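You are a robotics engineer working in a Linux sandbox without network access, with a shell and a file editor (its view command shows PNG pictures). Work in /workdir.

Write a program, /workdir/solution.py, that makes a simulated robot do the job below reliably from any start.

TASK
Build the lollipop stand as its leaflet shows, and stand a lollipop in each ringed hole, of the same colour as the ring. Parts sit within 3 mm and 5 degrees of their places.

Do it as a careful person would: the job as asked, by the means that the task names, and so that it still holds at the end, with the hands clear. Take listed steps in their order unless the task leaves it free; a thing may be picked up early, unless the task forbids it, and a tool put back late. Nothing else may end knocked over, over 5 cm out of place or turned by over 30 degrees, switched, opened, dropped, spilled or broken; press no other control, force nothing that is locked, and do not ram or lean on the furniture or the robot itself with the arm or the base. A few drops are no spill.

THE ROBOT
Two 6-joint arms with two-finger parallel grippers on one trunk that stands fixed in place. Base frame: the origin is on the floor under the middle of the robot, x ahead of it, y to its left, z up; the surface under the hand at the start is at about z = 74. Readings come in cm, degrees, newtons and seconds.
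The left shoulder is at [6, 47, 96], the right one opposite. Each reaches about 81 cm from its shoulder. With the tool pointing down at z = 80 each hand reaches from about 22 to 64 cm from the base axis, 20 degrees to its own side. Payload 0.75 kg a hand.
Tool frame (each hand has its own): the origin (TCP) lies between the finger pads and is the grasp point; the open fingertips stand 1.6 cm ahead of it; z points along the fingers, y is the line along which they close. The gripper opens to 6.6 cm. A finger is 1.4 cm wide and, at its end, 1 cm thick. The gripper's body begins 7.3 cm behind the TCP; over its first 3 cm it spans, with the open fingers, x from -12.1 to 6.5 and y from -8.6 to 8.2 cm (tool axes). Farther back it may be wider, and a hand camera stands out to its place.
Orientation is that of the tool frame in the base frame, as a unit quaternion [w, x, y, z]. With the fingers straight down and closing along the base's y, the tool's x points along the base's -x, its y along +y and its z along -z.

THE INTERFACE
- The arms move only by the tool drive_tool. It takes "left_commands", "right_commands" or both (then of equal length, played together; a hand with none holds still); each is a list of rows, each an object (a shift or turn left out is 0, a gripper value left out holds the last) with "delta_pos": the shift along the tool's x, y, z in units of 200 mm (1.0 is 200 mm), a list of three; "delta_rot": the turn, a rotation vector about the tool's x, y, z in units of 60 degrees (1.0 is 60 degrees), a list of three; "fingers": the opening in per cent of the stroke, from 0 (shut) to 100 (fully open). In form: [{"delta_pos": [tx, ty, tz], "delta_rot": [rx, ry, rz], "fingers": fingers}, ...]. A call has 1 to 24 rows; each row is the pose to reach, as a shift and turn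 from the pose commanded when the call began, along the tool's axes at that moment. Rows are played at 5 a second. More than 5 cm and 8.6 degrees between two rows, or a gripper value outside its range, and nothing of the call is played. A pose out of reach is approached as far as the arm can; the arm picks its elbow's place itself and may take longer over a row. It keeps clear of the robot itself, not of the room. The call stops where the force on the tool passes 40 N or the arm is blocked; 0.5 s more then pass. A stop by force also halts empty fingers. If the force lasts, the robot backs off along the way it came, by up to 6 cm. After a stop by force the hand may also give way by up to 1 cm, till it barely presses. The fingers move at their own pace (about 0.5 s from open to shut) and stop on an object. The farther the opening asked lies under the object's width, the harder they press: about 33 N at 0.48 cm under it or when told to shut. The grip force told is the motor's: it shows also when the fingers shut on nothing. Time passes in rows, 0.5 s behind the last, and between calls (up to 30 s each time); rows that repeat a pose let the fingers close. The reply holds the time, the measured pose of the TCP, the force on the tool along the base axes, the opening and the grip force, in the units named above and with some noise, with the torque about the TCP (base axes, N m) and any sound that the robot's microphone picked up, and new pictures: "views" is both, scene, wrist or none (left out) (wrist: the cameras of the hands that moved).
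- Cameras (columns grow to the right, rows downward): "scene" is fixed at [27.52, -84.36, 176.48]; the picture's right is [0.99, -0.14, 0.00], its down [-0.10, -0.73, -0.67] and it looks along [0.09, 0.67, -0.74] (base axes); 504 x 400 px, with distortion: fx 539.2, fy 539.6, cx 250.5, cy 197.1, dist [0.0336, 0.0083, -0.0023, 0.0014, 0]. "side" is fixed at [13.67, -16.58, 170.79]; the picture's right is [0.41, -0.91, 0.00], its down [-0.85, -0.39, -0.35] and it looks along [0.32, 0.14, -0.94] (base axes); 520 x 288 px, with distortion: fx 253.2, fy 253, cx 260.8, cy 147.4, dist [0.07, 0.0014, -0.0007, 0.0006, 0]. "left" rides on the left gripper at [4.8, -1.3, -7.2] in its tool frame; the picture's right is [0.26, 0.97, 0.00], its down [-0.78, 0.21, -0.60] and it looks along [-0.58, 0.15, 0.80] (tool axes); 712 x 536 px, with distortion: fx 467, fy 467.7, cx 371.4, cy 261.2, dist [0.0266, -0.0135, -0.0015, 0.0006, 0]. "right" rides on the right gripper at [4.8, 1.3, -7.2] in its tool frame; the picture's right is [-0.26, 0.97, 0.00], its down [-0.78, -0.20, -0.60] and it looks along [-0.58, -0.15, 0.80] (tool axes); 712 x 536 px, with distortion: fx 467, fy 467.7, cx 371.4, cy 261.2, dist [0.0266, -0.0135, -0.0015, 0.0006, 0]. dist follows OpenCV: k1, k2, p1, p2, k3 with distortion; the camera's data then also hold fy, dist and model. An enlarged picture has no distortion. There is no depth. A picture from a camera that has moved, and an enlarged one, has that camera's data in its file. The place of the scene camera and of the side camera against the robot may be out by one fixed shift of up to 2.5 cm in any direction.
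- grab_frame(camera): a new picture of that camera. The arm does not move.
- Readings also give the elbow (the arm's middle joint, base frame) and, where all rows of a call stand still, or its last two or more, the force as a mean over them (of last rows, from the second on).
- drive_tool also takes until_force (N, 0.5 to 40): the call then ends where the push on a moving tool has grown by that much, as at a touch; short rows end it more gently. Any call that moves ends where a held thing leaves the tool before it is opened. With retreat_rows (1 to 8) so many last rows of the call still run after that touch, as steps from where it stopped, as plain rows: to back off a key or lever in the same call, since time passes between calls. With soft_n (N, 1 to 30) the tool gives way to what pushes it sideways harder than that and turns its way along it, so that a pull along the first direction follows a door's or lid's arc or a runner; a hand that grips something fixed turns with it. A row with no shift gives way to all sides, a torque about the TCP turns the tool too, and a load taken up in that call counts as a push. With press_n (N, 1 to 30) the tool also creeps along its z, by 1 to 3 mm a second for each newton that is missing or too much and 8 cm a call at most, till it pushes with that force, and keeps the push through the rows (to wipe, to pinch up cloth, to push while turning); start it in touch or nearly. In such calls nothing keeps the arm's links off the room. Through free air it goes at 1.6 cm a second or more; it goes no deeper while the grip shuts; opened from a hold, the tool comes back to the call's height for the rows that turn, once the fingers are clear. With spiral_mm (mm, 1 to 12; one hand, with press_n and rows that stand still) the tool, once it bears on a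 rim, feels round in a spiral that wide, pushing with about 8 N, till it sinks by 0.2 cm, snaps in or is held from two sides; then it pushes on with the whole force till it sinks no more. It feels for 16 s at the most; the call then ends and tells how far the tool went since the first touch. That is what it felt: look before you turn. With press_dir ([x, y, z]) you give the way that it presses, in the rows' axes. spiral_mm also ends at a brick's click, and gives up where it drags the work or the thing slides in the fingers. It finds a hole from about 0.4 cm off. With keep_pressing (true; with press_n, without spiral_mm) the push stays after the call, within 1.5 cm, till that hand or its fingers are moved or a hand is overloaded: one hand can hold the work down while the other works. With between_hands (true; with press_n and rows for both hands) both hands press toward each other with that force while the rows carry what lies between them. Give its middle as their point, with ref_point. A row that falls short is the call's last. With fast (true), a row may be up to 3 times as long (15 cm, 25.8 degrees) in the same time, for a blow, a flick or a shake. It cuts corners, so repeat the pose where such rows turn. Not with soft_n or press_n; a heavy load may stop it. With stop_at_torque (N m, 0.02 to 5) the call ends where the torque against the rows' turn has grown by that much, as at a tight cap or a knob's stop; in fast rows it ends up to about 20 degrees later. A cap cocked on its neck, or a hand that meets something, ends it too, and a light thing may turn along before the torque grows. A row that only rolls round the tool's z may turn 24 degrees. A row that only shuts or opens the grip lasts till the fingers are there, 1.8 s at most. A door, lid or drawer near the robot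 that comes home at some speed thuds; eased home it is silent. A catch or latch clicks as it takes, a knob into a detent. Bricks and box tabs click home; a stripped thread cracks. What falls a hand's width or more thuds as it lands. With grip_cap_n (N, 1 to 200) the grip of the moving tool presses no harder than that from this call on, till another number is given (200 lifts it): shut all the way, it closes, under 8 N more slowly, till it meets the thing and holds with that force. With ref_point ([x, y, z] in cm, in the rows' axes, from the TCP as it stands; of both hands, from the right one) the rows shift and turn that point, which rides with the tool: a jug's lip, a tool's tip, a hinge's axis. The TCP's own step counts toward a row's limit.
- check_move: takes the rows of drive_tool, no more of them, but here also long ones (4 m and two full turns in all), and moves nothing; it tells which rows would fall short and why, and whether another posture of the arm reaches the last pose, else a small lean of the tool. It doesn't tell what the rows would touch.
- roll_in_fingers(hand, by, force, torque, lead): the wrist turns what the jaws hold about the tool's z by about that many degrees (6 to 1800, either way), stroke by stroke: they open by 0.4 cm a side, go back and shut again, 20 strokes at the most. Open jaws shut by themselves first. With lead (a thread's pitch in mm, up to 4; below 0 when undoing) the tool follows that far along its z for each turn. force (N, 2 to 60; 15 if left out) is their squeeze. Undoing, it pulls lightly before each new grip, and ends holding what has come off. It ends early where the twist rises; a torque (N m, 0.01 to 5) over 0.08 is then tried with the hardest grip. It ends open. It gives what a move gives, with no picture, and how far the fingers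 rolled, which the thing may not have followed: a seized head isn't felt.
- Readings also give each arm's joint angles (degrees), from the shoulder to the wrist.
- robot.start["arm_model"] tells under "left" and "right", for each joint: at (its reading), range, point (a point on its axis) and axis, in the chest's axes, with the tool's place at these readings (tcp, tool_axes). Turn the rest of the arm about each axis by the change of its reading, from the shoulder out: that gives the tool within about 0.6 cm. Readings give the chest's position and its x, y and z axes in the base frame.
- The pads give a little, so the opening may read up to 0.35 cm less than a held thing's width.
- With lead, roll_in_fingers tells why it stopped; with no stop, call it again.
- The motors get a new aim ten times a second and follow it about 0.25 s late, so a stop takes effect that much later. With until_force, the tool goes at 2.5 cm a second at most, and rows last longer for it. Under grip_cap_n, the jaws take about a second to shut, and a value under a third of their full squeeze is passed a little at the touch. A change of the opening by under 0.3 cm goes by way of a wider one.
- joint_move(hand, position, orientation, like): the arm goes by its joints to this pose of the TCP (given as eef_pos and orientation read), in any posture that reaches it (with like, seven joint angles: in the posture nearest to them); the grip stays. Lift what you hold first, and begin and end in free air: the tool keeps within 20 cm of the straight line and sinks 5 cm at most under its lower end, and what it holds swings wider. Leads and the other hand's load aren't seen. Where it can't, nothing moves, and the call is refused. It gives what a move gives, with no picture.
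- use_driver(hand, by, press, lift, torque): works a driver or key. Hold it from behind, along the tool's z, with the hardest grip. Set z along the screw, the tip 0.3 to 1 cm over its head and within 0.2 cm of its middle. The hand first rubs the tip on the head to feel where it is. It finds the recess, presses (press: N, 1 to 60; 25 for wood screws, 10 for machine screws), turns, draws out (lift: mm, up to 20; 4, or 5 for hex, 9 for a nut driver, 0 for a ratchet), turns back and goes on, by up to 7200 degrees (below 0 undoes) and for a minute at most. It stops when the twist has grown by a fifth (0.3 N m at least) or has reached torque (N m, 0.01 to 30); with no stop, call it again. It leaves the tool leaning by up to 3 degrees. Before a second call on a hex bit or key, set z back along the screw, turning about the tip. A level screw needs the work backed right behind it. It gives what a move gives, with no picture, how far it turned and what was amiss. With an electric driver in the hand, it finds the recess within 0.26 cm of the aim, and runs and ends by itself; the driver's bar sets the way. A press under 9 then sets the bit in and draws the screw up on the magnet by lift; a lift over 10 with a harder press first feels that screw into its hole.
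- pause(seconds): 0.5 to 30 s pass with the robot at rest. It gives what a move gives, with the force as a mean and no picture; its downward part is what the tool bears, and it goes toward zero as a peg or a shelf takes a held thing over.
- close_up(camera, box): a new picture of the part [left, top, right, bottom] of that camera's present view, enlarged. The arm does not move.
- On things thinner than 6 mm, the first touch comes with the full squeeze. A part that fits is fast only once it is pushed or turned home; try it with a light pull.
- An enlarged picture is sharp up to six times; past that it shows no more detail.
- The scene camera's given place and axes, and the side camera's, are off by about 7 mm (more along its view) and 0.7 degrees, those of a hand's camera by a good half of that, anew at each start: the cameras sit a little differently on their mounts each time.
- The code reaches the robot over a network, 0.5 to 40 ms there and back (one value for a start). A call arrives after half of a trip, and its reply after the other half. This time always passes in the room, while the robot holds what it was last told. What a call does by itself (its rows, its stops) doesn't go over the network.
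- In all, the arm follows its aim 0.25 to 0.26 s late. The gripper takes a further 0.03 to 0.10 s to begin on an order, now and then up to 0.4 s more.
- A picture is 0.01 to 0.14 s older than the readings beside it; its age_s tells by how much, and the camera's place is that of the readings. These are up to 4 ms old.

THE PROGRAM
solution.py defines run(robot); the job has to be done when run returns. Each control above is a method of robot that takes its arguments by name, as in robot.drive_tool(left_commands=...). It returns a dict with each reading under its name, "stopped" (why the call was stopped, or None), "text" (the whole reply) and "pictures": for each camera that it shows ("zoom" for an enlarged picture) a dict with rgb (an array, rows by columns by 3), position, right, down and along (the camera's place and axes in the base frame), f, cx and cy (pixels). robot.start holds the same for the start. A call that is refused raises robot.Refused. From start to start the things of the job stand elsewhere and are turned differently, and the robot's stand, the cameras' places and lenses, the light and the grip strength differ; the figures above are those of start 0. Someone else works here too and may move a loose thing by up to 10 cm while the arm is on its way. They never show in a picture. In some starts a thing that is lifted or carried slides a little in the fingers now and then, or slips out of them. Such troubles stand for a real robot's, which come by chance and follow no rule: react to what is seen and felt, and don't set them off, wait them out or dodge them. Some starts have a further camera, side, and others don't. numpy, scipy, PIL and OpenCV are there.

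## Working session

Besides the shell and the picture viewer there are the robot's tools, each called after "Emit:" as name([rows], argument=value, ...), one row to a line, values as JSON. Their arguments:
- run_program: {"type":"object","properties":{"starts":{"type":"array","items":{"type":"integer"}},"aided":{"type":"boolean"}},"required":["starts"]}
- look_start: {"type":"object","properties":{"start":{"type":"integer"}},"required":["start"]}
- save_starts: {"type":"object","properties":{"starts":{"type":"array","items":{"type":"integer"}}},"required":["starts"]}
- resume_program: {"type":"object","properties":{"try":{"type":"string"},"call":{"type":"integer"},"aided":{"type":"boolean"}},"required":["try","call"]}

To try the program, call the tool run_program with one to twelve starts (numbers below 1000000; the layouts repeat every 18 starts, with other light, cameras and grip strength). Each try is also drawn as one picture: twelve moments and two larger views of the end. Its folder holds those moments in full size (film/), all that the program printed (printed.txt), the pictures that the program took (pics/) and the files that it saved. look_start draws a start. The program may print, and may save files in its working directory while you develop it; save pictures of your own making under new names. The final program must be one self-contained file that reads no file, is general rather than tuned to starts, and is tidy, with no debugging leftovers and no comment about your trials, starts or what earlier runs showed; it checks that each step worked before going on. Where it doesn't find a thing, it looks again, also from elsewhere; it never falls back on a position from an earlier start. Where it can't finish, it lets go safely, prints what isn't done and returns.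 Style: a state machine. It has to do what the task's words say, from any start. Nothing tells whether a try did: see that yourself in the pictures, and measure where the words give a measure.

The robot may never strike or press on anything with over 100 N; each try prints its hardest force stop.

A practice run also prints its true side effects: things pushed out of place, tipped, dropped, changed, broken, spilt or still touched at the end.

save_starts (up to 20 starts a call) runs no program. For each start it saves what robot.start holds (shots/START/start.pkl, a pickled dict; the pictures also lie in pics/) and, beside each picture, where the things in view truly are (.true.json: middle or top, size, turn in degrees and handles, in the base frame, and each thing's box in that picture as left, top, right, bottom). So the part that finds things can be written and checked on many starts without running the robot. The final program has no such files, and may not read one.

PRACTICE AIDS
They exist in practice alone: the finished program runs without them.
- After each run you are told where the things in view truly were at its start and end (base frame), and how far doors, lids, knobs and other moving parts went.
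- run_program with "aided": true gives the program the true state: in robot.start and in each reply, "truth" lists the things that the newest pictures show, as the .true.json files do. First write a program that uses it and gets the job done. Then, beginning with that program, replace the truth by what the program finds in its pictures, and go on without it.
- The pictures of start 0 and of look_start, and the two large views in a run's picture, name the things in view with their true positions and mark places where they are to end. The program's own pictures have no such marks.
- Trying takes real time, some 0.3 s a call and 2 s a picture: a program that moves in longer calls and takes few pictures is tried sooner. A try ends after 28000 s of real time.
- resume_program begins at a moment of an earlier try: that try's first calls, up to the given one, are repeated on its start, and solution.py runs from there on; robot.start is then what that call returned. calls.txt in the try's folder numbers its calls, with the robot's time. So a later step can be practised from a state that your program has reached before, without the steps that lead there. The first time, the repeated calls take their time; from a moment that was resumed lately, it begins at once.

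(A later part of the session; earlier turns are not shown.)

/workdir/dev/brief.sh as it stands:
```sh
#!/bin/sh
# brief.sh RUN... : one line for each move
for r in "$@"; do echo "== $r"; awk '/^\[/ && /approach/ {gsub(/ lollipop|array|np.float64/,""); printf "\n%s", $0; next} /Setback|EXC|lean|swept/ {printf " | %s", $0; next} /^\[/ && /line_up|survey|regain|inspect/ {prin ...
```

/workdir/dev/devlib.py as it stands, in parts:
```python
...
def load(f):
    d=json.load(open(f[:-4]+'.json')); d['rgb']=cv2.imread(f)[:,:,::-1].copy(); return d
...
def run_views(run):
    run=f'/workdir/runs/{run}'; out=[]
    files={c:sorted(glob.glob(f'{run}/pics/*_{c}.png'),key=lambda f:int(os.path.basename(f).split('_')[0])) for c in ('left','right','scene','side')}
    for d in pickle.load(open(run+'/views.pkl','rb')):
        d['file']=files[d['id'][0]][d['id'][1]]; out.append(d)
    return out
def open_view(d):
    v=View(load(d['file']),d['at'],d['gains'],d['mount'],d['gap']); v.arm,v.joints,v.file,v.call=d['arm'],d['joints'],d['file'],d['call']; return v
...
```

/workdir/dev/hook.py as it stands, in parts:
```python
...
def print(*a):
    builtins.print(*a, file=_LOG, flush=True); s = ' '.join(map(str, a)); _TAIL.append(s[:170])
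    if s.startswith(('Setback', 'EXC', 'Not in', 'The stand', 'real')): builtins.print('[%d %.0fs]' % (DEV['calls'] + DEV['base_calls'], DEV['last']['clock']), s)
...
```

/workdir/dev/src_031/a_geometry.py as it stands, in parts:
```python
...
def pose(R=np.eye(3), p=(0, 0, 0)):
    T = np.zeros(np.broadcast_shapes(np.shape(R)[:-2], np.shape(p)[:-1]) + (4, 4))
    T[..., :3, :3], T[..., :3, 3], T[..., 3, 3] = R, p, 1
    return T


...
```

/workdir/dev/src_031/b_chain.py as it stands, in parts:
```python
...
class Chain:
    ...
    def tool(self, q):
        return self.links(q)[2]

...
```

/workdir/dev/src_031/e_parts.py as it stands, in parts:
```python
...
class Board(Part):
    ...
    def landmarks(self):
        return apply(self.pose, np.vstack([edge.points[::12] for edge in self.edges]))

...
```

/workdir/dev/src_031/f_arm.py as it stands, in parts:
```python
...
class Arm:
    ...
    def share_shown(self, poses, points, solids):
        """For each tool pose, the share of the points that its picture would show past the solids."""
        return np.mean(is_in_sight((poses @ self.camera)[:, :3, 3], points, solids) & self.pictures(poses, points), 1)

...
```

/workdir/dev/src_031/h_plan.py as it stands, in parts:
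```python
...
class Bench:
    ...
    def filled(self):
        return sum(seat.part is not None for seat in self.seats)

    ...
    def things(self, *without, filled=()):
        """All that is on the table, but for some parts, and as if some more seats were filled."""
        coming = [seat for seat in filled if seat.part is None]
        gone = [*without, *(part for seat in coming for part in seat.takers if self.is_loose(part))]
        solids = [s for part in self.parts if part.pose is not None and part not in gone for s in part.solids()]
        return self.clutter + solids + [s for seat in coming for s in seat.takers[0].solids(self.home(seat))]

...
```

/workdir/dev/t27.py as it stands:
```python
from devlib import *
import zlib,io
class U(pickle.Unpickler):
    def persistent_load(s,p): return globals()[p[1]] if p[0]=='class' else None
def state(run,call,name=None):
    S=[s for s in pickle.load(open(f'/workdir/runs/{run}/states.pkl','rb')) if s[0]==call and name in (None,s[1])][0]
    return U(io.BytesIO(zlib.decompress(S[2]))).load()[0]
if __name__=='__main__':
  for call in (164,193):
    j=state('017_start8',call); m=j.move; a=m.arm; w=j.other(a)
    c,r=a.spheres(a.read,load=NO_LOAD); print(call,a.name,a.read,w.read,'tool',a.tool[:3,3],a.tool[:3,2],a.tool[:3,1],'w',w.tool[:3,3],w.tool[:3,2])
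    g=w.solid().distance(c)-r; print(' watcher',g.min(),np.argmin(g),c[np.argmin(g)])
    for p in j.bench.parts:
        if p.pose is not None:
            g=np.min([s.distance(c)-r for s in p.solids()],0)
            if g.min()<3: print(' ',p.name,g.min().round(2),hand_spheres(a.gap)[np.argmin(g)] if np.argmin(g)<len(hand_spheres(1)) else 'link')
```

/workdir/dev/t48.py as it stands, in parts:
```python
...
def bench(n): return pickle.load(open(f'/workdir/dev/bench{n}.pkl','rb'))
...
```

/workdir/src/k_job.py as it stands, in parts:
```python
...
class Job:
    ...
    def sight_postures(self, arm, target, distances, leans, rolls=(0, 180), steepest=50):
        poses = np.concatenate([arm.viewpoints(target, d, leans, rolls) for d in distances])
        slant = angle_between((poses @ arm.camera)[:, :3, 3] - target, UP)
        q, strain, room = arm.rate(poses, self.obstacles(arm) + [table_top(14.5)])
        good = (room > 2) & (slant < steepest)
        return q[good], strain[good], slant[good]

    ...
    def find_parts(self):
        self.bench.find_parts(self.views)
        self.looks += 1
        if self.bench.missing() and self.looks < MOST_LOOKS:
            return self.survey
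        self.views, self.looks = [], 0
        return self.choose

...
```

Emit:
run_program(starts=[126,127,128,129,130,131,132,133,134,135])

```text
start 126: the program ran to its end; ended at 747 s after 284 calls; force stops 0; side effects: none; picture: runs/032_start126/film.png
truly, at the start (base frame, cm): stand post middle [49.1, -21.3, 79.5], turned -83.0 degrees; stand post middle [49.9, -28.3, 79.5], turned -83.0 degrees; stand shelf middle [37.3, -27.2, 74.9], turned -76.0 degrees; lollipop sign middle [58.7, -23.7, 80.7], turned -83.0 degrees; purple lollipop middle [50.0, 28.0, 74.9], turned -96.0 degrees; blue lollipop middle [36.4, 24.6, 74.9], turned -91.0 degrees; pink lollipop middle [66.7, 29.2, 74.9], turned -139.0 degrees; red lollipop middle [37.8, 27.6, 74.9], turned 121.0 degrees; yellow lollipop middle [66.1, 21.8, 74.9], turned -108.0 degrees; green lollipop middle [54.9, 34.6, 74.9], turned -76.0 degrees; orange lollipop middle [31.9, 11.4, 74.9], turned 176.0 degrees; brown lollipop middle [43.4, 14.7, 78.8], turned -129.0 degrees; lollipop holder middle [46.8, 18.0, 75.0], turned -90.0 degrees; folded orange t-shirt middle [47.0, 44.5, 77.1], turned -89.0 degrees; folded orange t-shirt middle [47.3, 44.9, 75.0], turned -91.0 degrees; stand base middle [46.8, -3.5, 75.3], turned -90.0 degrees
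truly, at the end (base frame, cm): stand post middle [50.3, -12.1, 80.1], turned -54.0 degrees; stand post middle [50.3, 5.1, 80.1], turned -11.0 degrees; stand shelf middle [50.3, -3.5, 84.5], turned -90.0 degrees; lollipop sign middle [51.9, -3.4, 90.1], turned -90.0 degrees; purple lollipop middle [49.4, 1.7, 88.4], turned 88.0 degrees; blue lollipop middle [49.4, -3.1, 88.4], turned 87.0 degrees; pink lollipop middle [49.8, -8.5, 88.4], turned 73.0 degrees; red lollipop middle [43.3, 4.1, 79.2], turned 77.0 degrees; yellow lollipop middle [43.2, -1.1, 79.2], turned 74.0 degrees; green lollipop middle [43.3, -5.8, 79.2], turned -43.0 degrees; orange lollipop middle [43.3, -11.0, 79.2], turned 81.0 degrees; green toffee middle [37.1, -53.1, 75.2], turned 77.0 degrees; purple toffee middle [37.0, -48.0, 75.2], turned 172.0 degrees; green toffee middle [38.5, -58.1, 75.2], turned -106.0 degrees; folded orange t-shirt middle [47.0, 44.7, 77.1], turned -89.0 degrees; green toffee middle [44.5, -48.7, 75.2], turned -96.0 degrees
[284 747s] The stand is built and filled.
filled 11
[284 747s] real 888 s, cpu 80 s

start 127: the program did not end by itself; ended at 287 s after 110 calls; force stops 0; side effects: lo shelf is still touched; lo shelf does not stay where it was left; picture: runs/032_start127/film.png
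truly, at the start (base frame, cm): stand post middle [36.7, -20.5, 79.5], turned -76.0 degrees; stand post middle [38.4, -27.3, 79.5], turned -76.0 degrees; stand shelf middle [35.2, -0.7, 74.9], turned -89.0 degrees; lollipop sign middle [46.5, -21.7, 80.7], turned -76.0 degrees; purple lollipop middle [57.9, -11.2, 74.9], turned -27.0 degrees; blue lollipop middle [38.0, 32.1, 74.9], turned -123.0 degrees; pink lollipop middle [49.8, 33.8, 74.9], turned -108.0 degrees; red lollipop middle [64.0, 30.9, 74.9], turned -22.0 degrees; yellow lollipop middle [55.3, 13.6, 74.9], turned 75.0 degrees; green lollipop middle [32.4, 14.5, 74.9], turned -135.0 degrees; orange lollipop middle [32.8, 22.9, 76.0], turned -88.0 degrees; brown lollipop middle [43.4, 19.7, 78.8], turned -129.0 degrees; parts holder middle [41.9, -22.8, 75.0], turned -76.0 degrees; lollipop holder middle [46.8, 23.0, 75.0], turned -90.0 degrees; stand base middle [46.8, 1.5, 75.3], turned -90.0 degrees; green toffee middle [38.5, -37.5, 75.2], turned -89.0 degrees
truly, at the end (base frame, cm): stand post middle [50.3, 10.1, 80.1], turned 15.0 degrees; stand post middle [50.3, -7.1, 80.1], turned -33.0 degrees; stand shelf middle [50.2, 1.5, 86.7], turned -90.0 degrees; lollipop sign middle [46.5, -21.8, 80.7], turned -76.0 degrees; purple lollipop middle [58.4, -17.0, 74.9], turned -15.0 degrees; blue lollipop middle [38.0, 32.1, 74.9], turned -123.0 degrees; pink lollipop middle [49.8, 33.8, 74.9], turned -108.0 degrees; red lollipop middle [64.0, 30.9, 74.9], turned -22.0 degrees; yellow lollipop middle [29.9, 37.9, 74.9], turned -12.0 degrees; green lollipop middle [32.4, 14.5, 74.9], turned -135.0 degrees; orange lollipop middle [32.8, 22.9, 76.0], turned -88.0 degrees; stand base middle [46.8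, 1.5, 75.3], turned -90.0 degrees; brown lollipop middle [43.4, 19.7, 78.8], turned -129.0 degrees; lollipop leaflet middle [73.2, -4.7, 87.3], turned -91.0 degrees; lollipop holder middle [46.8, 23.0, 75.0], turned -90.0 degrees; parts holder middle [41.8, -22.9, 75.0], turned -76.0 degrees

start 128: the program ran to its end; ended at 842 s after 309 calls; force stops 0; side effects: none; picture: runs/032_start128/film.png
truly, at the start (base frame, cm): stand post middle [48.7, -29.6, 79.5], turned -94.0 degrees; stand post middle [48.1, -36.5, 79.5], turned -94.0 degrees; stand shelf middle [34.3, -15.3, 74.9], turned 89.0 degrees; lollipop sign middle [57.6, -33.8, 80.7], turned -94.0 degrees; purple lollipop middle [28.7, 18.9, 74.7], turned 70.0 degrees; blue lollipop middle [46.6, 23.1, 74.9], turned -115.0 degrees; pink lollipop middle [60.7, 13.5, 74.9], turned 175.0 degrees; red lollipop middle [65.6, 23.5, 74.9], turned 12.0 degrees; yellow lollipop middle [33.5, 24.5, 74.9], turned 87.0 degrees; green lollipop middle [59.5, -2.8, 74.9], turned -148.0 degrees; orange lollipop middle [30.8, 5.9, 74.9], turned 178.0 degrees; brown lollipop middle [43.4, 9.7, 78.8], turned -129.0 degrees; lollipop holder middle [46.8, 13.0, 75.0], turned -90.0 degrees; stand base middle [46.8, -8.5, 75.3], turned -90.0 degrees; folded orange t-shirt middle [47.0, 39.5, 77.1], turned -89.0 degrees; folded orange t-shirt middle [47.3, 39.9, 75.0], turned -91.0 degrees
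truly, at the end (base frame, cm): stand post middle [50.3, 0.1, 80.1], turned -104.0 degrees; stand post middle [50.3, -17.1, 80.1], turned 165.0 degrees; stand shelf middle [50.3, -8.5, 84.5], turned -90.0 degrees; lollipop sign middle [51.6, -8.4, 90.1], turned -90.0 degrees; purple lollipop middle [49.2, -3.6, 88.4], turned 78.0 degrees; blue lollipop middle [49.4, -8.1, 88.4], turned 79.0 degrees; pink lollipop middle [49.7, -13.7, 88.4], turned 75.0 degrees; red lollipop middle [43.0, -1.0, 79.2], turned 89.0 degrees; yellow lollipop middle [43.2, -6.1, 79.2], turned 41.0 degrees; green lollipop middle [43.3, -11.1, 79.2], turned 60.0 degrees; orange lollipop middle [43.0, -15.9, 79.2], turned 52.0 degrees; purple toffee middle [37.0, -53.0, 75.2], turned 172.0 degrees; green toffee middle [38.5, -47.5, 75.2], turned -89.0 degrees; folded orange t-shirt middle [47.0, 39.5, 77.1], turned -89.0 degrees; green toffee middle [37.1, -58.1, 75.2], turned 77.0 degrees; green toffee middle [44.5, -53.7, 75.2], turned -96.0 degrees
[309 842s] The stand is built and filled.
filled 11
[309 842s] real 939 s, cpu 85 s

start 129: the program ran to its end; ended at 757 s after 302 calls; force stops 0; side effects: none; picture: runs/032_start129/film.png
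truly, at the start (base frame, cm): stand post middle [44.5, -22.7, 79.5], turned -105.0 degrees; stand post middle [42.7, -29.5, 79.5], turned -105.0 degrees; stand shelf middle [29.3, -3.5, 74.9], turned -90.0 degrees; lollipop sign middle [52.5, -28.5, 80.7], turned -105.0 degrees; purple lollipop middle [51.9, 8.7, 74.9], turned -78.0 degrees; blue lollipop middle [28.5, 11.7, 74.9], turned 60.0 degrees; pink lollipop middle [47.4, 25.9, 74.9], turned 111.0 degrees; red lollipop middle [38.4, 21.3, 78.8], turned -176.0 degrees; yellow lollipop middle [37.9, 26.6, 74.9], turned -95.0 degrees; green lollipop middle [54.3, 0.6, 74.9], turned -53.0 degrees; orange lollipop middle [30.3, -22.4, 74.9], turned 117.0 degrees; brown lollipop middle [38.4, 14.7, 78.8], turned -129.0 degrees; lollipop holder middle [41.8, 18.0, 75.0], turned -90.0 degrees; stand base middle [41.8, -3.5, 75.3], turned -90.0 degrees; folded orange t-shirt middle [42.0, 44.5, 77.1], turned -89.0 degrees; parts holder middle [47.9, -27.3, 75.0], turned -105.0 degrees
truly, at the end (base frame, cm): stand post middle [45.3, 5.1, 80.1], turned 25.0 degrees; stand post middle [45.3, -12.1, 80.1], turned -174.0 degrees; stand shelf middle [45.2, -3.5, 84.5], turned -90.0 degrees; lollipop sign middle [46.6, -3.4, 90.1], turned -90.0 degrees; purple lollipop middle [44.2, 1.5, 88.4], turned -163.0 degrees; blue lollipop middle [44.5, -3.5, 88.4], turned 87.0 degrees; pink lollipop middle [44.6, -8.1, 88.4], turned 78.0 degrees; red lollipop middle [38.0, 4.1, 79.2], turned -106.0 degrees; yellow lollipop middle [38.2, -0.9, 79.2], turned 46.0 degrees; green lollipop middle [38.2, -6.1, 79.2], turned 54.0 degrees; orange lollipop middle [38.3, -10.9, 79.2], turned 51.0 degrees; folded orange t-shirt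 middle [42.0, 44.5, 77.1], turned -89.0 degrees; green toffee middle [39.5, -48.7, 75.2], turned -96.0 degrees; purple toffee middle [39.9, -53.9, 75.2], turned 134.0 degrees; purple toffee middle [32.0, -48.0, 75.2], turned 172.0 degrees; green toffee middle [32.1, -53.1, 75.2], turned 77.0 degrees
[302 757s] The stand is built and filled.
filled 11
[302 757s] real 884 s, cpu 81 s

start 130: the program ran to its end; ended at 771 s after 311 calls; force stops 0; side effects: none; picture: runs/032_start130/film.png
truly, at the start (base frame, cm): stand post middle [36.5, -21.8, 79.5], turned -114.0 degrees; stand post middle [33.6, -28.2, 79.5], turned -114.0 degrees; stand shelf middle [28.8, -5.0, 74.9], turned -99.0 degrees; lollipop sign middle [43.5, -28.8, 80.7], turned -114.0 degrees; purple lollipop middle [56.8, 26.6, 74.9], turned 39.0 degrees; blue lollipop middle [34.9, 27.2, 74.9], turned -75.0 degrees; pink lollipop middle [44.2, 10.7, 76.0], turned 150.0 degrees; red lollipop middle [48.9, 27.3, 74.9], turned -122.0 degrees; yellow lollipop middle [32.0, 21.4, 78.8], turned -99.0 degrees; green lollipop middle [53.4, -12.6, 74.9], turned 30.0 degrees; orange lollipop middle [54.5, 9.0, 74.9], turned -40.0 degrees; stand base middle [41.8, -3.5, 75.3], turned -90.0 degrees; parts holder middle [39.2, -26.8, 75.0], turned -114.0 degrees; brown lollipop middle [38.4, 14.7, 78.8], turned -129.0 degrees; lollipop holder middle [41.8, 18.0, 75.0], turned -90.0 degrees; lollipop leaflet middle [68.2, -3.5, 87.3], turned -90.0 degrees
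truly, at the end (base frame, cm): stand post middle [45.3, 5.1, 80.1], turned -40.0 degrees; stand post middle [45.3, -12.1, 80.1], turned -143.0 degrees; stand shelf middle [45.3, -3.5, 84.5], turned -90.0 degrees; lollipop sign middle [46.6, -3.4, 90.1], turned -90.0 degrees; purple lollipop middle [44.1, 1.6, 88.4], turned 88.0 degrees; blue lollipop middle [44.3, -3.8, 88.4], turned 89.0 degrees; pink lollipop middle [44.6, -8.1, 88.4], turned 108.0 degrees; red lollipop middle [38.1, 4.2, 79.2], turned 60.0 degrees; yellow lollipop middle [38.3, -0.8, 79.2], turned 160.0 degrees; green lollipop middle [38.3, -6.0, 79.2], turned 60.0 degrees; orange lollipop middle [38.1, -11.1, 79.2], turned 46.0 degrees; folded orange t-shirt middle [42.0, 44.5, 77.1], turned -89.0 degrees; green toffee middle [39.5, -48.7, 75.2], turned -96.0 degrees; purple toffee middle [39.9, -53.9, 75.2], turned 134.0 degrees; green toffee middle [32.1, -53.1, 75.2], turned 77.0 degrees; purple toffee middle [32.0, -48.0, 75.2], turned 172.0 degrees
[207 526s] Setback: the tip of the purple lollipop is not to be seen.
[311 771s] The stand is built and filled.
filled 11
[311 771s] real 894 s, cpu 83 s

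start 131: the program did not end by itself; ended at 396 s after 140 calls; force stops 0; side effects: lo shelf is still touched; lo shelf does not stay where it was left; picture: runs/032_start131/film.png
truly, at the start (base frame, cm): stand post middle [38.3, -19.1, 79.5], turned -95.0 degrees; stand post middle [37.6, -26.1, 79.5], turned -95.0 degrees; stand shelf middle [35.0, 1.1, 74.9], turned -99.0 degrees; lollipop sign middle [47.1, -23.5, 80.7], turned -95.0 degrees; purple lollipop middle [50.8, 16.2, 74.9], turned 81.0 degrees; blue lollipop middle [30.7, 31.0, 74.9], turned -133.0 degrees; pink lollipop middle [53.9, 30.9, 74.9], turned -106.0 degrees; red lollipop middle [63.8, 30.6, 74.9], turned 79.0 degrees; yellow lollipop middle [59.7, 8.2, 74.9], turned -172.0 degrees; green lollipop middle [57.4, -0.8, 74.9], turned -146.0 degrees; orange lollipop middle [42.8, 32.1, 74.9], turned -126.0 degrees; brown lollipop middle [43.4, 19.7, 78.8], turned -129.0 degrees; lollipop holder middle [46.8, 23.0, 75.0], turned -90.0 degrees; folded orange t-shirt middle [47.0, 49.5, 77.1], turned -89.0 degrees; folded orange t-shirt middle [47.3, 49.9, 75.0], turned -91.0 degrees; stand base middle [46.8, 1.5, 75.3], turned -90.0 degrees
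truly, at the end (base frame, cm): stand post middle [50.3, 10.1, 80.1], turned 25.0 degrees; stand post middle [50.3, -7.1, 80.1], turned -25.0 degrees; stand shelf middle [50.4, 1.4, 87.1], turned -90.0 degrees; lollipop sign middle [47.0, -23.7, 80.7], turned -94.0 degrees; purple lollipop middle [32.5, 37.6, 74.9], turned 32.0 degrees; blue lollipop middle [30.7, 31.0, 74.9], turned -133.0 degrees; pink lollipop middle [53.9, 30.9, 74.9], turned -106.0 degrees; red lollipop middle [63.8, 30.6, 74.9], turned 79.0 degrees; yellow lollipop middle [63.0, 37.8, 74.9], turned -88.0 degrees; green lollipop middle [30.1, 15.3, 74.9], turned -11.0 degrees; orange lollipop middle [42.8, 32.1, 74.9], turned -126.0 degrees; stand base middle [46.8, 1.5, 75.3], turned -90.0 degrees; brown lollipop middle [43.4, 19.8, 78.8], turned -128.0 degrees; lollipop leaflet middle [73.2, 1.5, 87.3], turned -90.0 degrees; lollipop holder middle [46.7, 23.2, 75.0], turned -89.0 degrees; parts holder middle [42.1, -23.3, 75.0], turned -94.0 degrees

start 132: the program ran to its end; ended at 713 s after 240 calls; force stops 0; side effects: none; picture: runs/032_start132/film.png
truly, at the start (base frame, cm): stand post middle [37.6, -21.7, 79.5], turned -68.0 degrees; stand post middle [40.1, -28.2, 79.5], turned -68.0 degrees; stand shelf middle [36.1, 2.7, 74.9], turned -94.0 degrees; lollipop sign middle [47.4, -21.6, 80.7], turned -68.0 degrees; purple lollipop middle [55.0, 32.8, 74.9], turned 165.0 degrees; blue lollipop middle [36.2, 34.6, 74.9], turned -96.0 degrees; pink lollipop middle [60.1, 14.7, 75.3], turned -57.0 degrees; red lollipop middle [57.9, 0.8, 74.9], turned 97.0 degrees; yellow lollipop middle [46.3, 33.2, 74.9], turned 58.0 degrees; green lollipop middle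 [65.7, 31.7, 74.9], turned -125.0 degrees; orange lollipop middle [30.6, 28.1, 74.9], turned -32.0 degrees; brown lollipop middle [43.4, 19.7, 78.8], turned -129.0 degrees; stand base middle [46.8, 1.5, 75.3], turned -90.0 degrees; lollipop holder middle [46.8, 23.0, 75.0], turned -90.0 degrees; parts holder middle [43.0, -23.3, 75.0], turned -68.0 degrees; folded orange t-shirt middle [47.0, 49.5, 77.1], turned -89.0 degrees
truly, at the end (base frame, cm): stand post middle [37.6, -21.7, 79.5], turned -68.0 degrees; stand post middle [40.1, -28.2, 79.5], turned -68.0 degrees; stand shelf middle [36.1, 2.7, 74.9], turned -94.0 degrees; lollipop sign middle [47.4, -21.6, 80.7], turned -68.0 degrees; purple lollipop middle [55.0, 32.8, 74.9], turned 165.0 degrees; blue lollipop middle [36.2, 34.6, 74.9], turned -96.0 degrees; pink lollipop middle [30.3, 13.1, 74.9], turned -7.0 degrees; red lollipop middle [34.5, -11.2, 74.9], turned 51.0 degrees; yellow lollipop middle [46.3, 33.2, 74.9], turned 58.0 degrees; green lollipop middle [65.7, 31.7, 74.9], turned -125.0 degrees; orange lollipop middle [30.6, 28.1, 74.9], turned -32.0 degrees; folded orange t-shirt middle [47.0, 49.5, 77.1], turned -89.0 degrees; green toffee middle [37.1, -48.1, 75.2], turned 77.0 degrees; green toffee middle [38.5, -53.1, 75.2], turned -106.0 degrees; purple toffee middle [36.5, -57.7, 75.2], turned 168.0 degrees; purple toffee middle [37.0, -43.0, 75.2], turned 172.0 degrees
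[56 141s] Setback: the fingers missed the red lollipop.
[86 243s] Setback: the fingers missed the red lollipop.
[113 318s] Setback: the fingers missed the red lollipop.
[140 394s] Setback: the fingers missed the red lollipop.
[193 569s] Setback: the fingers missed the red lollipop.
[240 713s] Not in place: post, post, shelf, sign, pink lollipop, blue lollipop, purple lollipop, orange lollipop, green lollipop, yellow lollipop, red lollipop.
filled 0
[240 713s] real 893 s, cpu 156 s

start 133: the program did not end by itself; ended at 301 s after 105 calls; force stops 0; side effects: lo shelf is still touched; lo shelf does not stay where it was left; picture: runs/032_start133/film.png
truly, at the start (base frame, cm): stand post middle [48.4, -19.7, 79.5], turned -95.0 degrees; stand post middle [47.8, -26.7, 79.5], turned -95.0 degrees; stand shelf middle [33.9, -14.3, 74.9], turned 107.0 degrees; lollipop sign middle [57.3, -24.0, 80.7], turned -95.0 degrees; purple lollipop middle [67.4, 34.2, 74.9], turned 94.0 degrees; blue lollipop middle [32.8, 33.9, 74.9], turned -38.0 degrees; pink lollipop middle [33.8, 9.8, 74.9], turned -63.0 degrees; red lollipop middle [32.6, 22.4, 74.9], turned -152.0 degrees; yellow lollipop middle [43.3, 34.2, 74.9], turned 94.0 degrees; green lollipop middle [59.5, -8.5, 74.9], turned -142.0 degrees; orange lollipop middle [60.8, 32.5, 74.9], turned -70.0 degrees; brown lollipop middle [43.4, 19.7, 78.8], turned -129.0 degrees; green toffee middle [37.3, -64.0, 75.2], turned 99.0 degrees; purple toffee middle [36.5, -57.7, 75.2], turned 168.0 degrees; purple toffee middle [45.3, -62.7, 75.2], turned -83.0 degrees; green toffee middle [45.6, -57.4, 75.2], turned -87.0 degrees
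truly, at the end (base frame, cm): stand post middle [50.3, -7.1, 80.1], turned -144.0 degrees; stand post middle [50.3, 10.1, 80.1], turned -64.0 degrees; stand shelf middle [50.3, 1.5, 86.6], turned -90.0 degrees; lollipop sign middle [57.3, -24.0, 80.7], turned -94.0 degrees; purple lollipop middle [67.4, 34.2, 74.9], turned 94.0 degrees; blue lollipop middle [32.8, 33.9, 74.9], turned -38.0 degrees; pink lollipop middle [33.8, 9.8, 74.9], turned -63.0 degrees; red lollipop middle [32.6, 22.4, 74.9], turned -152.0 degrees; yellow lollipop middle [43.3, 34.2, 74.9], turned 94.0 degrees; green lollipop middle [34.5, 3.9, 74.9], turned 7.0 degrees; orange lollipop middle [60.8, 32.5, 74.9], turned -70.0 degrees; stand base middle [46.8, 1.5, 75.3], turned -90.0 degrees; brown lollipop middle [43.4, 19.7, 78.8], turned -129.0 degrees; lollipop leaflet middle [73.4, 1.6, 87.3], turned -90.0 degrees; lollipop holder middle [46.8, 23.0, 75.0], turned -90.0 degrees; parts holder middle [52.5, -23.7, 75.0], turned -94.0 degrees

start 134: the program did not end by itself; ended at 245 s after 98 calls; force stops 0; side effects: lo shelf is still touched; lo shelf does not stay where it was left; picture: runs/032_start134/film.png
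truly, at the start (base frame, cm): stand post middle [36.4, -28.6, 79.5], turned -89.0 degrees; stand post middle [36.6, -35.6, 79.5], turned -89.0 degrees; stand shelf middle [33.6, -5.4, 74.9], turned -93.0 degrees; lollipop sign middle [45.7, -31.9, 80.7], turned -89.0 degrees; purple lollipop middle [55.1, -27.9, 74.9], turned -127.0 degrees; blue lollipop middle [62.8, 19.3, 74.9], turned 166.0 degrees; pink lollipop middle [58.3, 1.0, 74.9], turned -14.0 degrees; red lollipop middle [33.0, 16.2, 74.9], turned -28.0 degrees; yellow lollipop middle [32.7, 24.1, 74.9], turned 141.0 degrees; green lollipop middle [39.2, 23.8, 74.9], turned 121.0 degrees; orange lollipop middle [56.0, 26.2, 74.9], turned -5.0 degrees; brown lollipop middle [43.4, 9.7, 78.8], turned -129.0 degrees; stand base middle [46.8, -8.5, 75.3], turned -90.0 degrees; lollipop holder middle [46.8, 13.0, 75.0], turned -90.0 degrees; parts holder middle [41.0, -32.0, 75.0], turned -89.0 degrees; folded orange t-shirt middle [47.0, 39.5, 77.1], turned -89.0 degrees
truly, at the end (base frame, cm): stand post middle [50.3, -17.1, 80.1], turned 129.0 degrees; stand post middle [50.3, 0.1, 80.1], turned -131.0 degrees; stand shelf middle [50.3, -8.3, 86.7], turned -90.0 degrees; lollipop sign middle [45.5, -32.1, 80.7], turned -89.0 degrees; purple lollipop middle [55.1, -27.9, 74.9], turned -127.0 degrees; blue lollipop middle [62.8, 19.3, 74.9], turned 166.0 degrees; pink lollipop middle [65.7, -37.8, 74.9], turned -96.0 degrees; red lollipop middle [33.0, 16.2, 74.9], turned -28.0 degrees; yellow lollipop middle [32.7, 24.1, 74.9], turned 141.0 degrees; green lollipop middle [39.2, 23.8, 74.9], turned 121.0 degrees; orange lollipop middle [56.0, 26.2, 74.9], turned -5.0 degrees; stand base middle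 [46.8, -8.5, 75.3], turned -90.0 degrees; brown lollipop middle [43.4, 9.7, 78.8], turned -129.0 degrees; lollipop leaflet middle [73.2, -8.5, 87.3], turned -90.0 degrees; lollipop holder middle [46.8, 13.0, 75.0], turned -90.0 degrees; parts holder middle [40.7, -32.1, 75.0], turned -89.0 degrees

start 135: the program ran to its end; ended at 1138 s after 417 calls; force stops 0; side effects: none; picture: runs/032_start135/film.png
truly, at the start (base frame, cm): stand post middle [30.0, -20.0, 79.5], turned -99.0 degrees; stand post middle [28.9, -26.9, 79.5], turned -99.0 degrees; stand shelf middle [30.4, -3.3, 74.9], turned -93.0 degrees; lollipop sign middle [38.6, -24.9, 80.7], turned -99.0 degrees; purple lollipop middle [55.2, 16.6, 74.9], turned 169.0 degrees; blue lollipop middle [30.9, 15.8, 74.9], turned 88.0 degrees; pink lollipop middle [53.6, 6.5, 74.9], turned -20.0 degrees; red lollipop middle [53.2, -3.2, 74.9], turned -130.0 degrees; yellow lollipop middle [59.4, 33.1, 74.9], turned 67.0 degrees; green lollipop middle [51.2, 10.2, 74.9], turned 154.0 degrees; orange lollipop middle [39.5, 36.4, 74.9], turned -91.0 degrees; brown lollipop middle [38.4, 19.7, 78.8], turned -129.0 degrees; stand base middle [41.8, 1.5, 75.3], turned -90.0 degrees; parts holder middle [33.9, -24.1, 75.0], turned -99.0 degrees; lollipop holder middle [41.8, 23.0, 75.0], turned -90.0 degrees; green toffee middle [33.5, -37.5, 75.2], turned -89.0 degrees
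truly, at the end (base frame, cm): stand post middle [45.3, 10.1, 80.1], turned 24.0 degrees; stand post middle [45.3, -7.1, 80.1], turned 94.0 degrees; stand shelf middle [45.2, 1.5, 84.5], turned -90.0 degrees; lollipop sign middle [46.5, 1.4, 90.1], turned -90.0 degrees; purple lollipop middle [44.1, 6.5, 88.4], turned 120.0 degrees; blue lollipop middle [44.1, 1.5, 88.4], turned 85.0 degrees; pink lollipop middle [44.7, -3.5, 88.4], turned 105.0 degrees; red lollipop middle [38.1, 9.1, 79.2], turned 61.0 degrees; yellow lollipop middle [38.2, 3.8, 79.2], turned 30.0 degrees; green lollipop middle [38.3, -0.9, 79.2], turned 52.0 degrees; orange lollipop middle [38.3, -6.2, 79.2], turned -90.0 degrees; folded orange t-shirt middle [41.9, 48.6, 77.1], turned -88.0 degrees; green toffee middle [33.5, -53.1, 75.2], turned -106.0 degrees; purple toffee middle [39.9, -48.9, 75.2], turned 134.0 degrees; folded orange t-shirt middle [41.8, 51.3, 75.0], turned -93.0 degrees; green toffee middle [32.1, -48.1, 75.2], turned 77.0 degrees
[66 174s] Setback: the purple lollipop has slipped out of the fingers.
[417 1138s] The stand is built and filled.
filled 11
[417 1138s] real 1146 s, cpu 105 s
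```

```bash
cd /workdir; free -m; nproc; cat /sys/fs/cgroup/memory.max /sys/fs/cgroup/memory.peak /sys/fs/cgroup/memory.events 2>/dev/null; dmesg 2>/dev/null | grep -i -E "oom|killed" | tail; for s in 127 131 133 134; do echo == $s; ls runs/032_start$s | tr '\n' ' '; tail -3 runs/032_start$s/log.txt | cut -c1-200; tail -3 runs/032_start$s/printed.txt; tail -2 runs/032_start$s/calls.txt | cut -c1-200; done
```

```text
               total        used        free      shared  buff/cache   available
Mem:            3987         341        3457          13         410        3646
Swap:              0           0           0
2
== 127
calls.txt film film.png log.txt pics printed.txt solution.py [108 282s] carry 
[109 285s] line_up 
     fit31 shelf turn [-0.1  0.2 -0. ] move [0.   0.   0.01] blue 31/31 pink 11/11 purple 36/36 rim 9/31
109 284.6 s drive_tool
110 286.9 s drive_tool
== 131
calls.txt film film.png log.txt pics printed.txt solution.py [138 391s] carry 
[139 394s] line_up 
     fit38 shelf turn [-0.   0.2 -0. ] move [-0.  0.  0.] blue 31/31 pink 13/13 purple 26/26 rim 10/32
139 393.6 s drive_tool
140 396.0 s drive_tool
== 133
calls.txt film film.png log.txt pics printed.txt solution.py [102 290s] carry 
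[104 299s] line_up 
     fit29 shelf turn [-0.1 -0.2  0. ] move [ 0.01  0.   -0.01] blue 36/36 pink 30/30 purple 36/36 rim 48/58
104 299.1 s drive_tool
105 301.2 s drive_tool
== 134
calls.txt film film.png log.txt pics printed.txt solution.py [96 240s] carry 
[97 243s] line_up 
     fit29 shelf turn [-0.1  0.   0. ] move [ 0.01  0.   -0.01] blue 36/36 pink 14/14 purple 36/36 rim 40/58
97 242.8 s drive_tool
98 245.0 s drive_tool
```

```bash
cd /workdir; dev/brief.sh 032_start132 032_start135 032_start130; grep -A8 -m2 "approach ('red" runs/032_start132/log.txt | cut -c1-200
```

```text
== 032_start132

[36 88s] approach ('pink', 'left', 7.1, ([30.76, 9.8 ]), 'h0')
[47 120s] approach ('red', 'left', 13.8, ([30.69, -2.7 ]), 'h4')
[48 125s] approach ('red', 'left', 13.3, ([30.69, -2.7 ]), 'h4')
[49 127s] approach ('red', 'left', 12.8, ([30.69, -2.7 ]), 'h3')
[50 130s] approach ('red', 'left', 14.0, ([30.69, -2.7 ]), 'h4') | Setback: the fingers missed the red lollipop. survey
[76 185s] approach ('red', 'left', 13.8, ([ 33.16, -12.69]), 'h4')
[78 201s] approach ('red', 'left', 13.3, ([30.72, -2.68]), 'h4')
[79 203s] approach ('red', 'left', 12.8, ([30.72, -2.68]), 'h3')
[80 205s] approach ('red', 'right', 13.6, ([ 38.16, -12.72]), 'h4') | Setback: the fingers missed the red lollipop. survey
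[104 282s] approach ('red', 'left', 13.9, ([ 33.18, -12.72]), 'h4')
[106 298s] approach ('red', 'left', 13.4, ([30.72, -2.71]), 'h4')
[107 300s] approach ('red', 'left', 12.9, ([ 38.18, -12.74]), 'h3')
[108 302s] approach ('red', 'right', 13.4, ([ 33.12, -30.22]), 'h3') | Setback: the fingers missed the red lollipop. survey
[133 364s] approach ('red', 'left', 14.2, ([30.71, -2.79]), 'h4')
[134 381s] approach ('red', 'left', 13.6, ([30.71, -2.79]), 'h4')
[135 383s] approach ('red', 'left', 13.0, ([30.71, -2.79]), 'h3')
[136 386s] approach ('red', 'left', 14.3, ([30.71, -2.79]), 'h4') | Setback: the fingers missed the red lollipop. survey survey survey
[184 532s] approach ('red', 'left', 14.0, ([30.7 , -2.74]), 'h4')
[186 553s] approach ('red', 'left', 13.9, ([30.7 , -2.74]), 'h4')
[187 555s] approach ('red', 'left', 13.4, ([30.7 , -2.74]), 'h4')
[188 558s] approach ('red', 'left', 12.9, ([30.7 , -2.74]), 'h3')
[189 561s] approach ('red', 'left', 14.1, ([ 38.15, -12.78]), 'h4') | Setback: the fingers missed the red lollipop. survey survey
[226 664s] approach ('red', 'right', 14.5, ([ 38.15, -12.8 ]), 'h4')
[228 686s] approach ('red', 'right', 13.9, ([ 38.15, -12.8 ]), 'h4')

== 032_start135

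[37 96s] approach ('pink', 'left', 7.6, ([27.82, 12.87]), 'h0')
[49 136s] approach ('blue', 'left', 10.0, ([50.2 , 35.48]), 'h3')
[59 158s] approach ('purple', 'left', 11.0, ([32.7 , 35.39]), 'h3') | Setback: the purple lollipop has slipped out of the fingers. survey
[85 216s] approach ('purple', 'left', 11.3, ([30.25, 35.39]), 'h2')
[97 262s] approach ('green', 'left', 7.6, ([62.72, 40.56]), 'h0')
[107 289s] approach ('red', 'right', 9.8, ([ 50.52, -17.01]), 'h0')
[119 322s] approach ('post', 'right', 1.0, 'seat', 'h0') line_up line_up
[149 422s] approach ('post', 'right', 0.6, 'seat', 'h0') line_up line_up
[188 525s] approach ('shelf', 'left', 1.1, 'seat', 'h0') line_up
[211 583s] approach ('sign', 'right', 0.8, 'seat', 'h0') line_up
[232 636s] approach ('pink', 'left', 0.6, 'seat', 'h0') line_up
[249 676s] approach ('blue', 'left', 0.5, 'seat', 'h0') line_up
[266 722s] approach ('purple', 'left', 0.5, 'seat', 'h0') line_up
[283 768s] approach ('orange', 'left', 4.4, 'seat', 'h0') line_up
[304 818s] approach ('green', 'left', 0.6, 'seat', 'h0') line_up
[321 860s] approach ('yellow', 'left', 6.1, ([30.39, 7.89]), 'h0')
[333 893s] approach ('yellow', 'left', 0.6, 'seat', 'h0') line_up
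[351 935s] approach ('red', 'right', 7.2, ([30.47, -7.11]), 'h0')
[363 970s] approach ('red', 'left', 1.1, 'seat', 'h0') line_up inspect | lean [np.float64(4.099085228895589)]
[390 1043s] approach ('sign', 'left', 0.1, ([47.36, 1.99]), 'straighten2.0') inspect | lean [np.float64(4.099085228895589), np.float64(3.680208035340044)]
[403 1085s] approach ('sign', 'left', 0.1, ([47.4, 2. ]), 'straighten2.0') inspect | lean [np.float64(4.099085228895589), np.float64(3.680208035340044), np.float64(-2.0758566872925286)]

== 032_start130

[36 93s] approach ('orange', 'left', 7.9, ([60.33, 31.41]), 'h0')
[47 129s] approach ('green', 'right', 6.7, ([ 51.66, -30.94]), 'h0')
[59 157s] approach ('post', 'right', 0.6, 'seat', 'h0') line_up
[80 203s] approach ('post', 'right', 0.6, 'seat', 'h0') line_up
[102 272s] approach ('shelf', 'right', 1.1, 'seat', 'h0') line_up
[126 330s] approach ('sign', 'right', 0.6, 'seat', 'h0') line_up
[148 384s] approach ('pink', 'left', 3.0, 'seat', 'h0') line_up
[164 421s] approach ('blue', 'left', 7.0, ([29.68, -3.02]), 'h0')
[174 446s] approach ('blue', 'right', 0.5, 'seat', 'h0') line_up
[192 487s] approach ('purple', 'left', 1.6, 'seat', 'h0') line_up | Setback: the tip of the purple lollipop is not to be seen. regain line_up
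[221 550s] approach ('orange', 'left', 0.6, 'seat', 'h0') line_up
[238 589s] approach ('green', 'right', 1.2, 'seat', 'h0') line_up
[255 628s] approach ('yellow', 'left', 1.4, 'seat', 'h0') line_up
[272 667s] approach ('red', 'left', 1.4, 'seat', 'h0') line_up inspect | lean [np.float64(4.2543944705172265)]
[297 725s] approach ('sign', 'right', 0.0, ([46.73, -4.35]), 'straighten-2.0') inspect | lean [np.float64(4.2543944705172265), np.float64(-1.2319465460254406)]

[47 120s] approach ('red lollipop', 'left', 13.8, array([30.69, -2.7 ]), 'h4')
     fit2 red lollipop turn [-4.9 -4.9  0. ] move [ 0.04  0.01 -0.06] head 39/48 stick 16/34 tip 0/6
[48 125s] choose 
[48 125s] approach ('red lollipop', 'left', 13.3, array([30.69, -2.7 ]), 'h4')
     fit3 red lollipop turn [-7.5 -8.8  0. ] move [ 0.12  0.   -0.01] head 40/48 stick 18/24 tip 6/6
[49 127s] choose 
[49 127s] approach ('red lollipop', 'left', 12.8, array([30.69, -2.7 ]), 'h3')
     fit4 red lollipop turn [ 7.8 -0.6 -0. ] move [-0.01  0.01 -0.02] head 38/48 stick 26/26 tip 6/6
[50 130s] choose 
[50 130s] approach ('red lollipop', 'left', 14.0, array([30.69, -2.7 ]), 'h4')
     fit5 red lollipop turn [-5.4 -1.1  0. ] move [ 0.01 -0.02 -0.02] head 37/48 stick 19/26 tip 5/6
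     fit6 red lollipop turn [ 0.7 -0.4 -0. ] move [ 0.05 -0.06 -0.03] head 40/47 stick 23/28 tip 3/6
```

```bash
cd /workdir/dev; cat > t64.py <<'E'
from t27 import *
import tracemalloc, resource
run=sys.argv[1]; S=pickle.load(open(f'/workdir/runs/{run}/states.pkl','rb'))
def meas(label,f):
    tracemalloc.start(); t=time.process_time(); out=f(); p=tracemalloc.get_traced_memory()[1]; tracemalloc.stop(); print(label,'peak %.0f MB, %.1f s'%(p/1e6,time.process_time()-t)); return out
first=True
for c,name,_ in S:
    if name=='insert':
        j=state(run,c,name)
        if not isinstance(j.move.part,Lollipop): meas(f'{c} lookouts {j.move.part.name}',j.lookouts)
    if name=='choose':
        j=state(run,c,name)
        if first:
            V=meas('views',lambda:[open_view(d) for d in run_views(run) if 0<d['call']<=c]); print(len(V)); meas('find_parts',lambda:j.bench.find_parts(V)); first=False; del V
        if j.bench.filled()<11: meas(f'{c} next_move',j.bench.next_move)
j=state(run,[s[0] for s in S if s[1]=='inspect'][0],'inspect'); a=j.arms[0]
def f():
    pts=np.vstack([b.landmarks() for b in (j.base,j.bench.shelf)]); q,s,sl=j.sight_postures(a,j.base.pose[:3,3],(34,40,46),np.arange(-15,76,10)); return a.share_shown(a.chain.tool(q),pts,j.bench.things())
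meas('look_at',f)
print('maxrss',resource.getrusage(resource.RUSAGE_SELF).ru_maxrss/1e3)
E
python3 t64.py 032_start130
```

```text
views peak 153 MB, 1.1 s
28
find_parts peak 58 MB, 29.1 s
36 next_move peak 8 MB, 1.2 s
47 next_move peak 13 MB, 0.9 s
59 next_move peak 17 MB, 3.4 sTraceback (most recent call last):
  File "/workdir/dev/t64.py", line 10, in <module>
    if not isinstance(j.move.part,Lollipop): meas(f'{c} lookouts {j.move.part.name}',j.lookouts)
                                             ~~~~^^^^^^^^^^^^^^^^^^^^^^^^^^^^^^^^^^^^^^^^^^^^^^^
  File "/workdir/dev/t64.py", line 5, in meas
    tracemalloc.start(); t=time.process_time(); out=f(); p=tracemalloc.get_traced_memory()[1]; tracemalloc.stop(); print(label,'peak %.0f MB, %.1f s'%(p/1e6,time.process_time()-t)); return out
                                                    ~^^
  File "/workdir/src/k_job.py", line 382, in lookouts
    costs += weight * (1 - watcher.share_shown(poses, points, solids))
                           ~~~~~~~~~~~~~~~~~~~^^^^^^^^^^^^^^^^^^^^^^^
  File "/workdir/src/f_arm.py", line 281, in share_shown
    return np.mean(is_in_sight((poses @ self.camera)[:, :3, 3], points, solids) & self.pictures(poses, points), 1)
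                                                                                  ~~~~~~~~~~~~~^^^^^^^^^^^^^^^
  File "/workdir/src/f_arm.py", line 277, in pictures
    return self.lens.sample(self.lens.pixels(apply(inv(poses @ self.camera), points)))[1]
           ^^^^^^^^^^^^^^^^
AttributeError: 'NoneType' object has no attribute 'sample'
```

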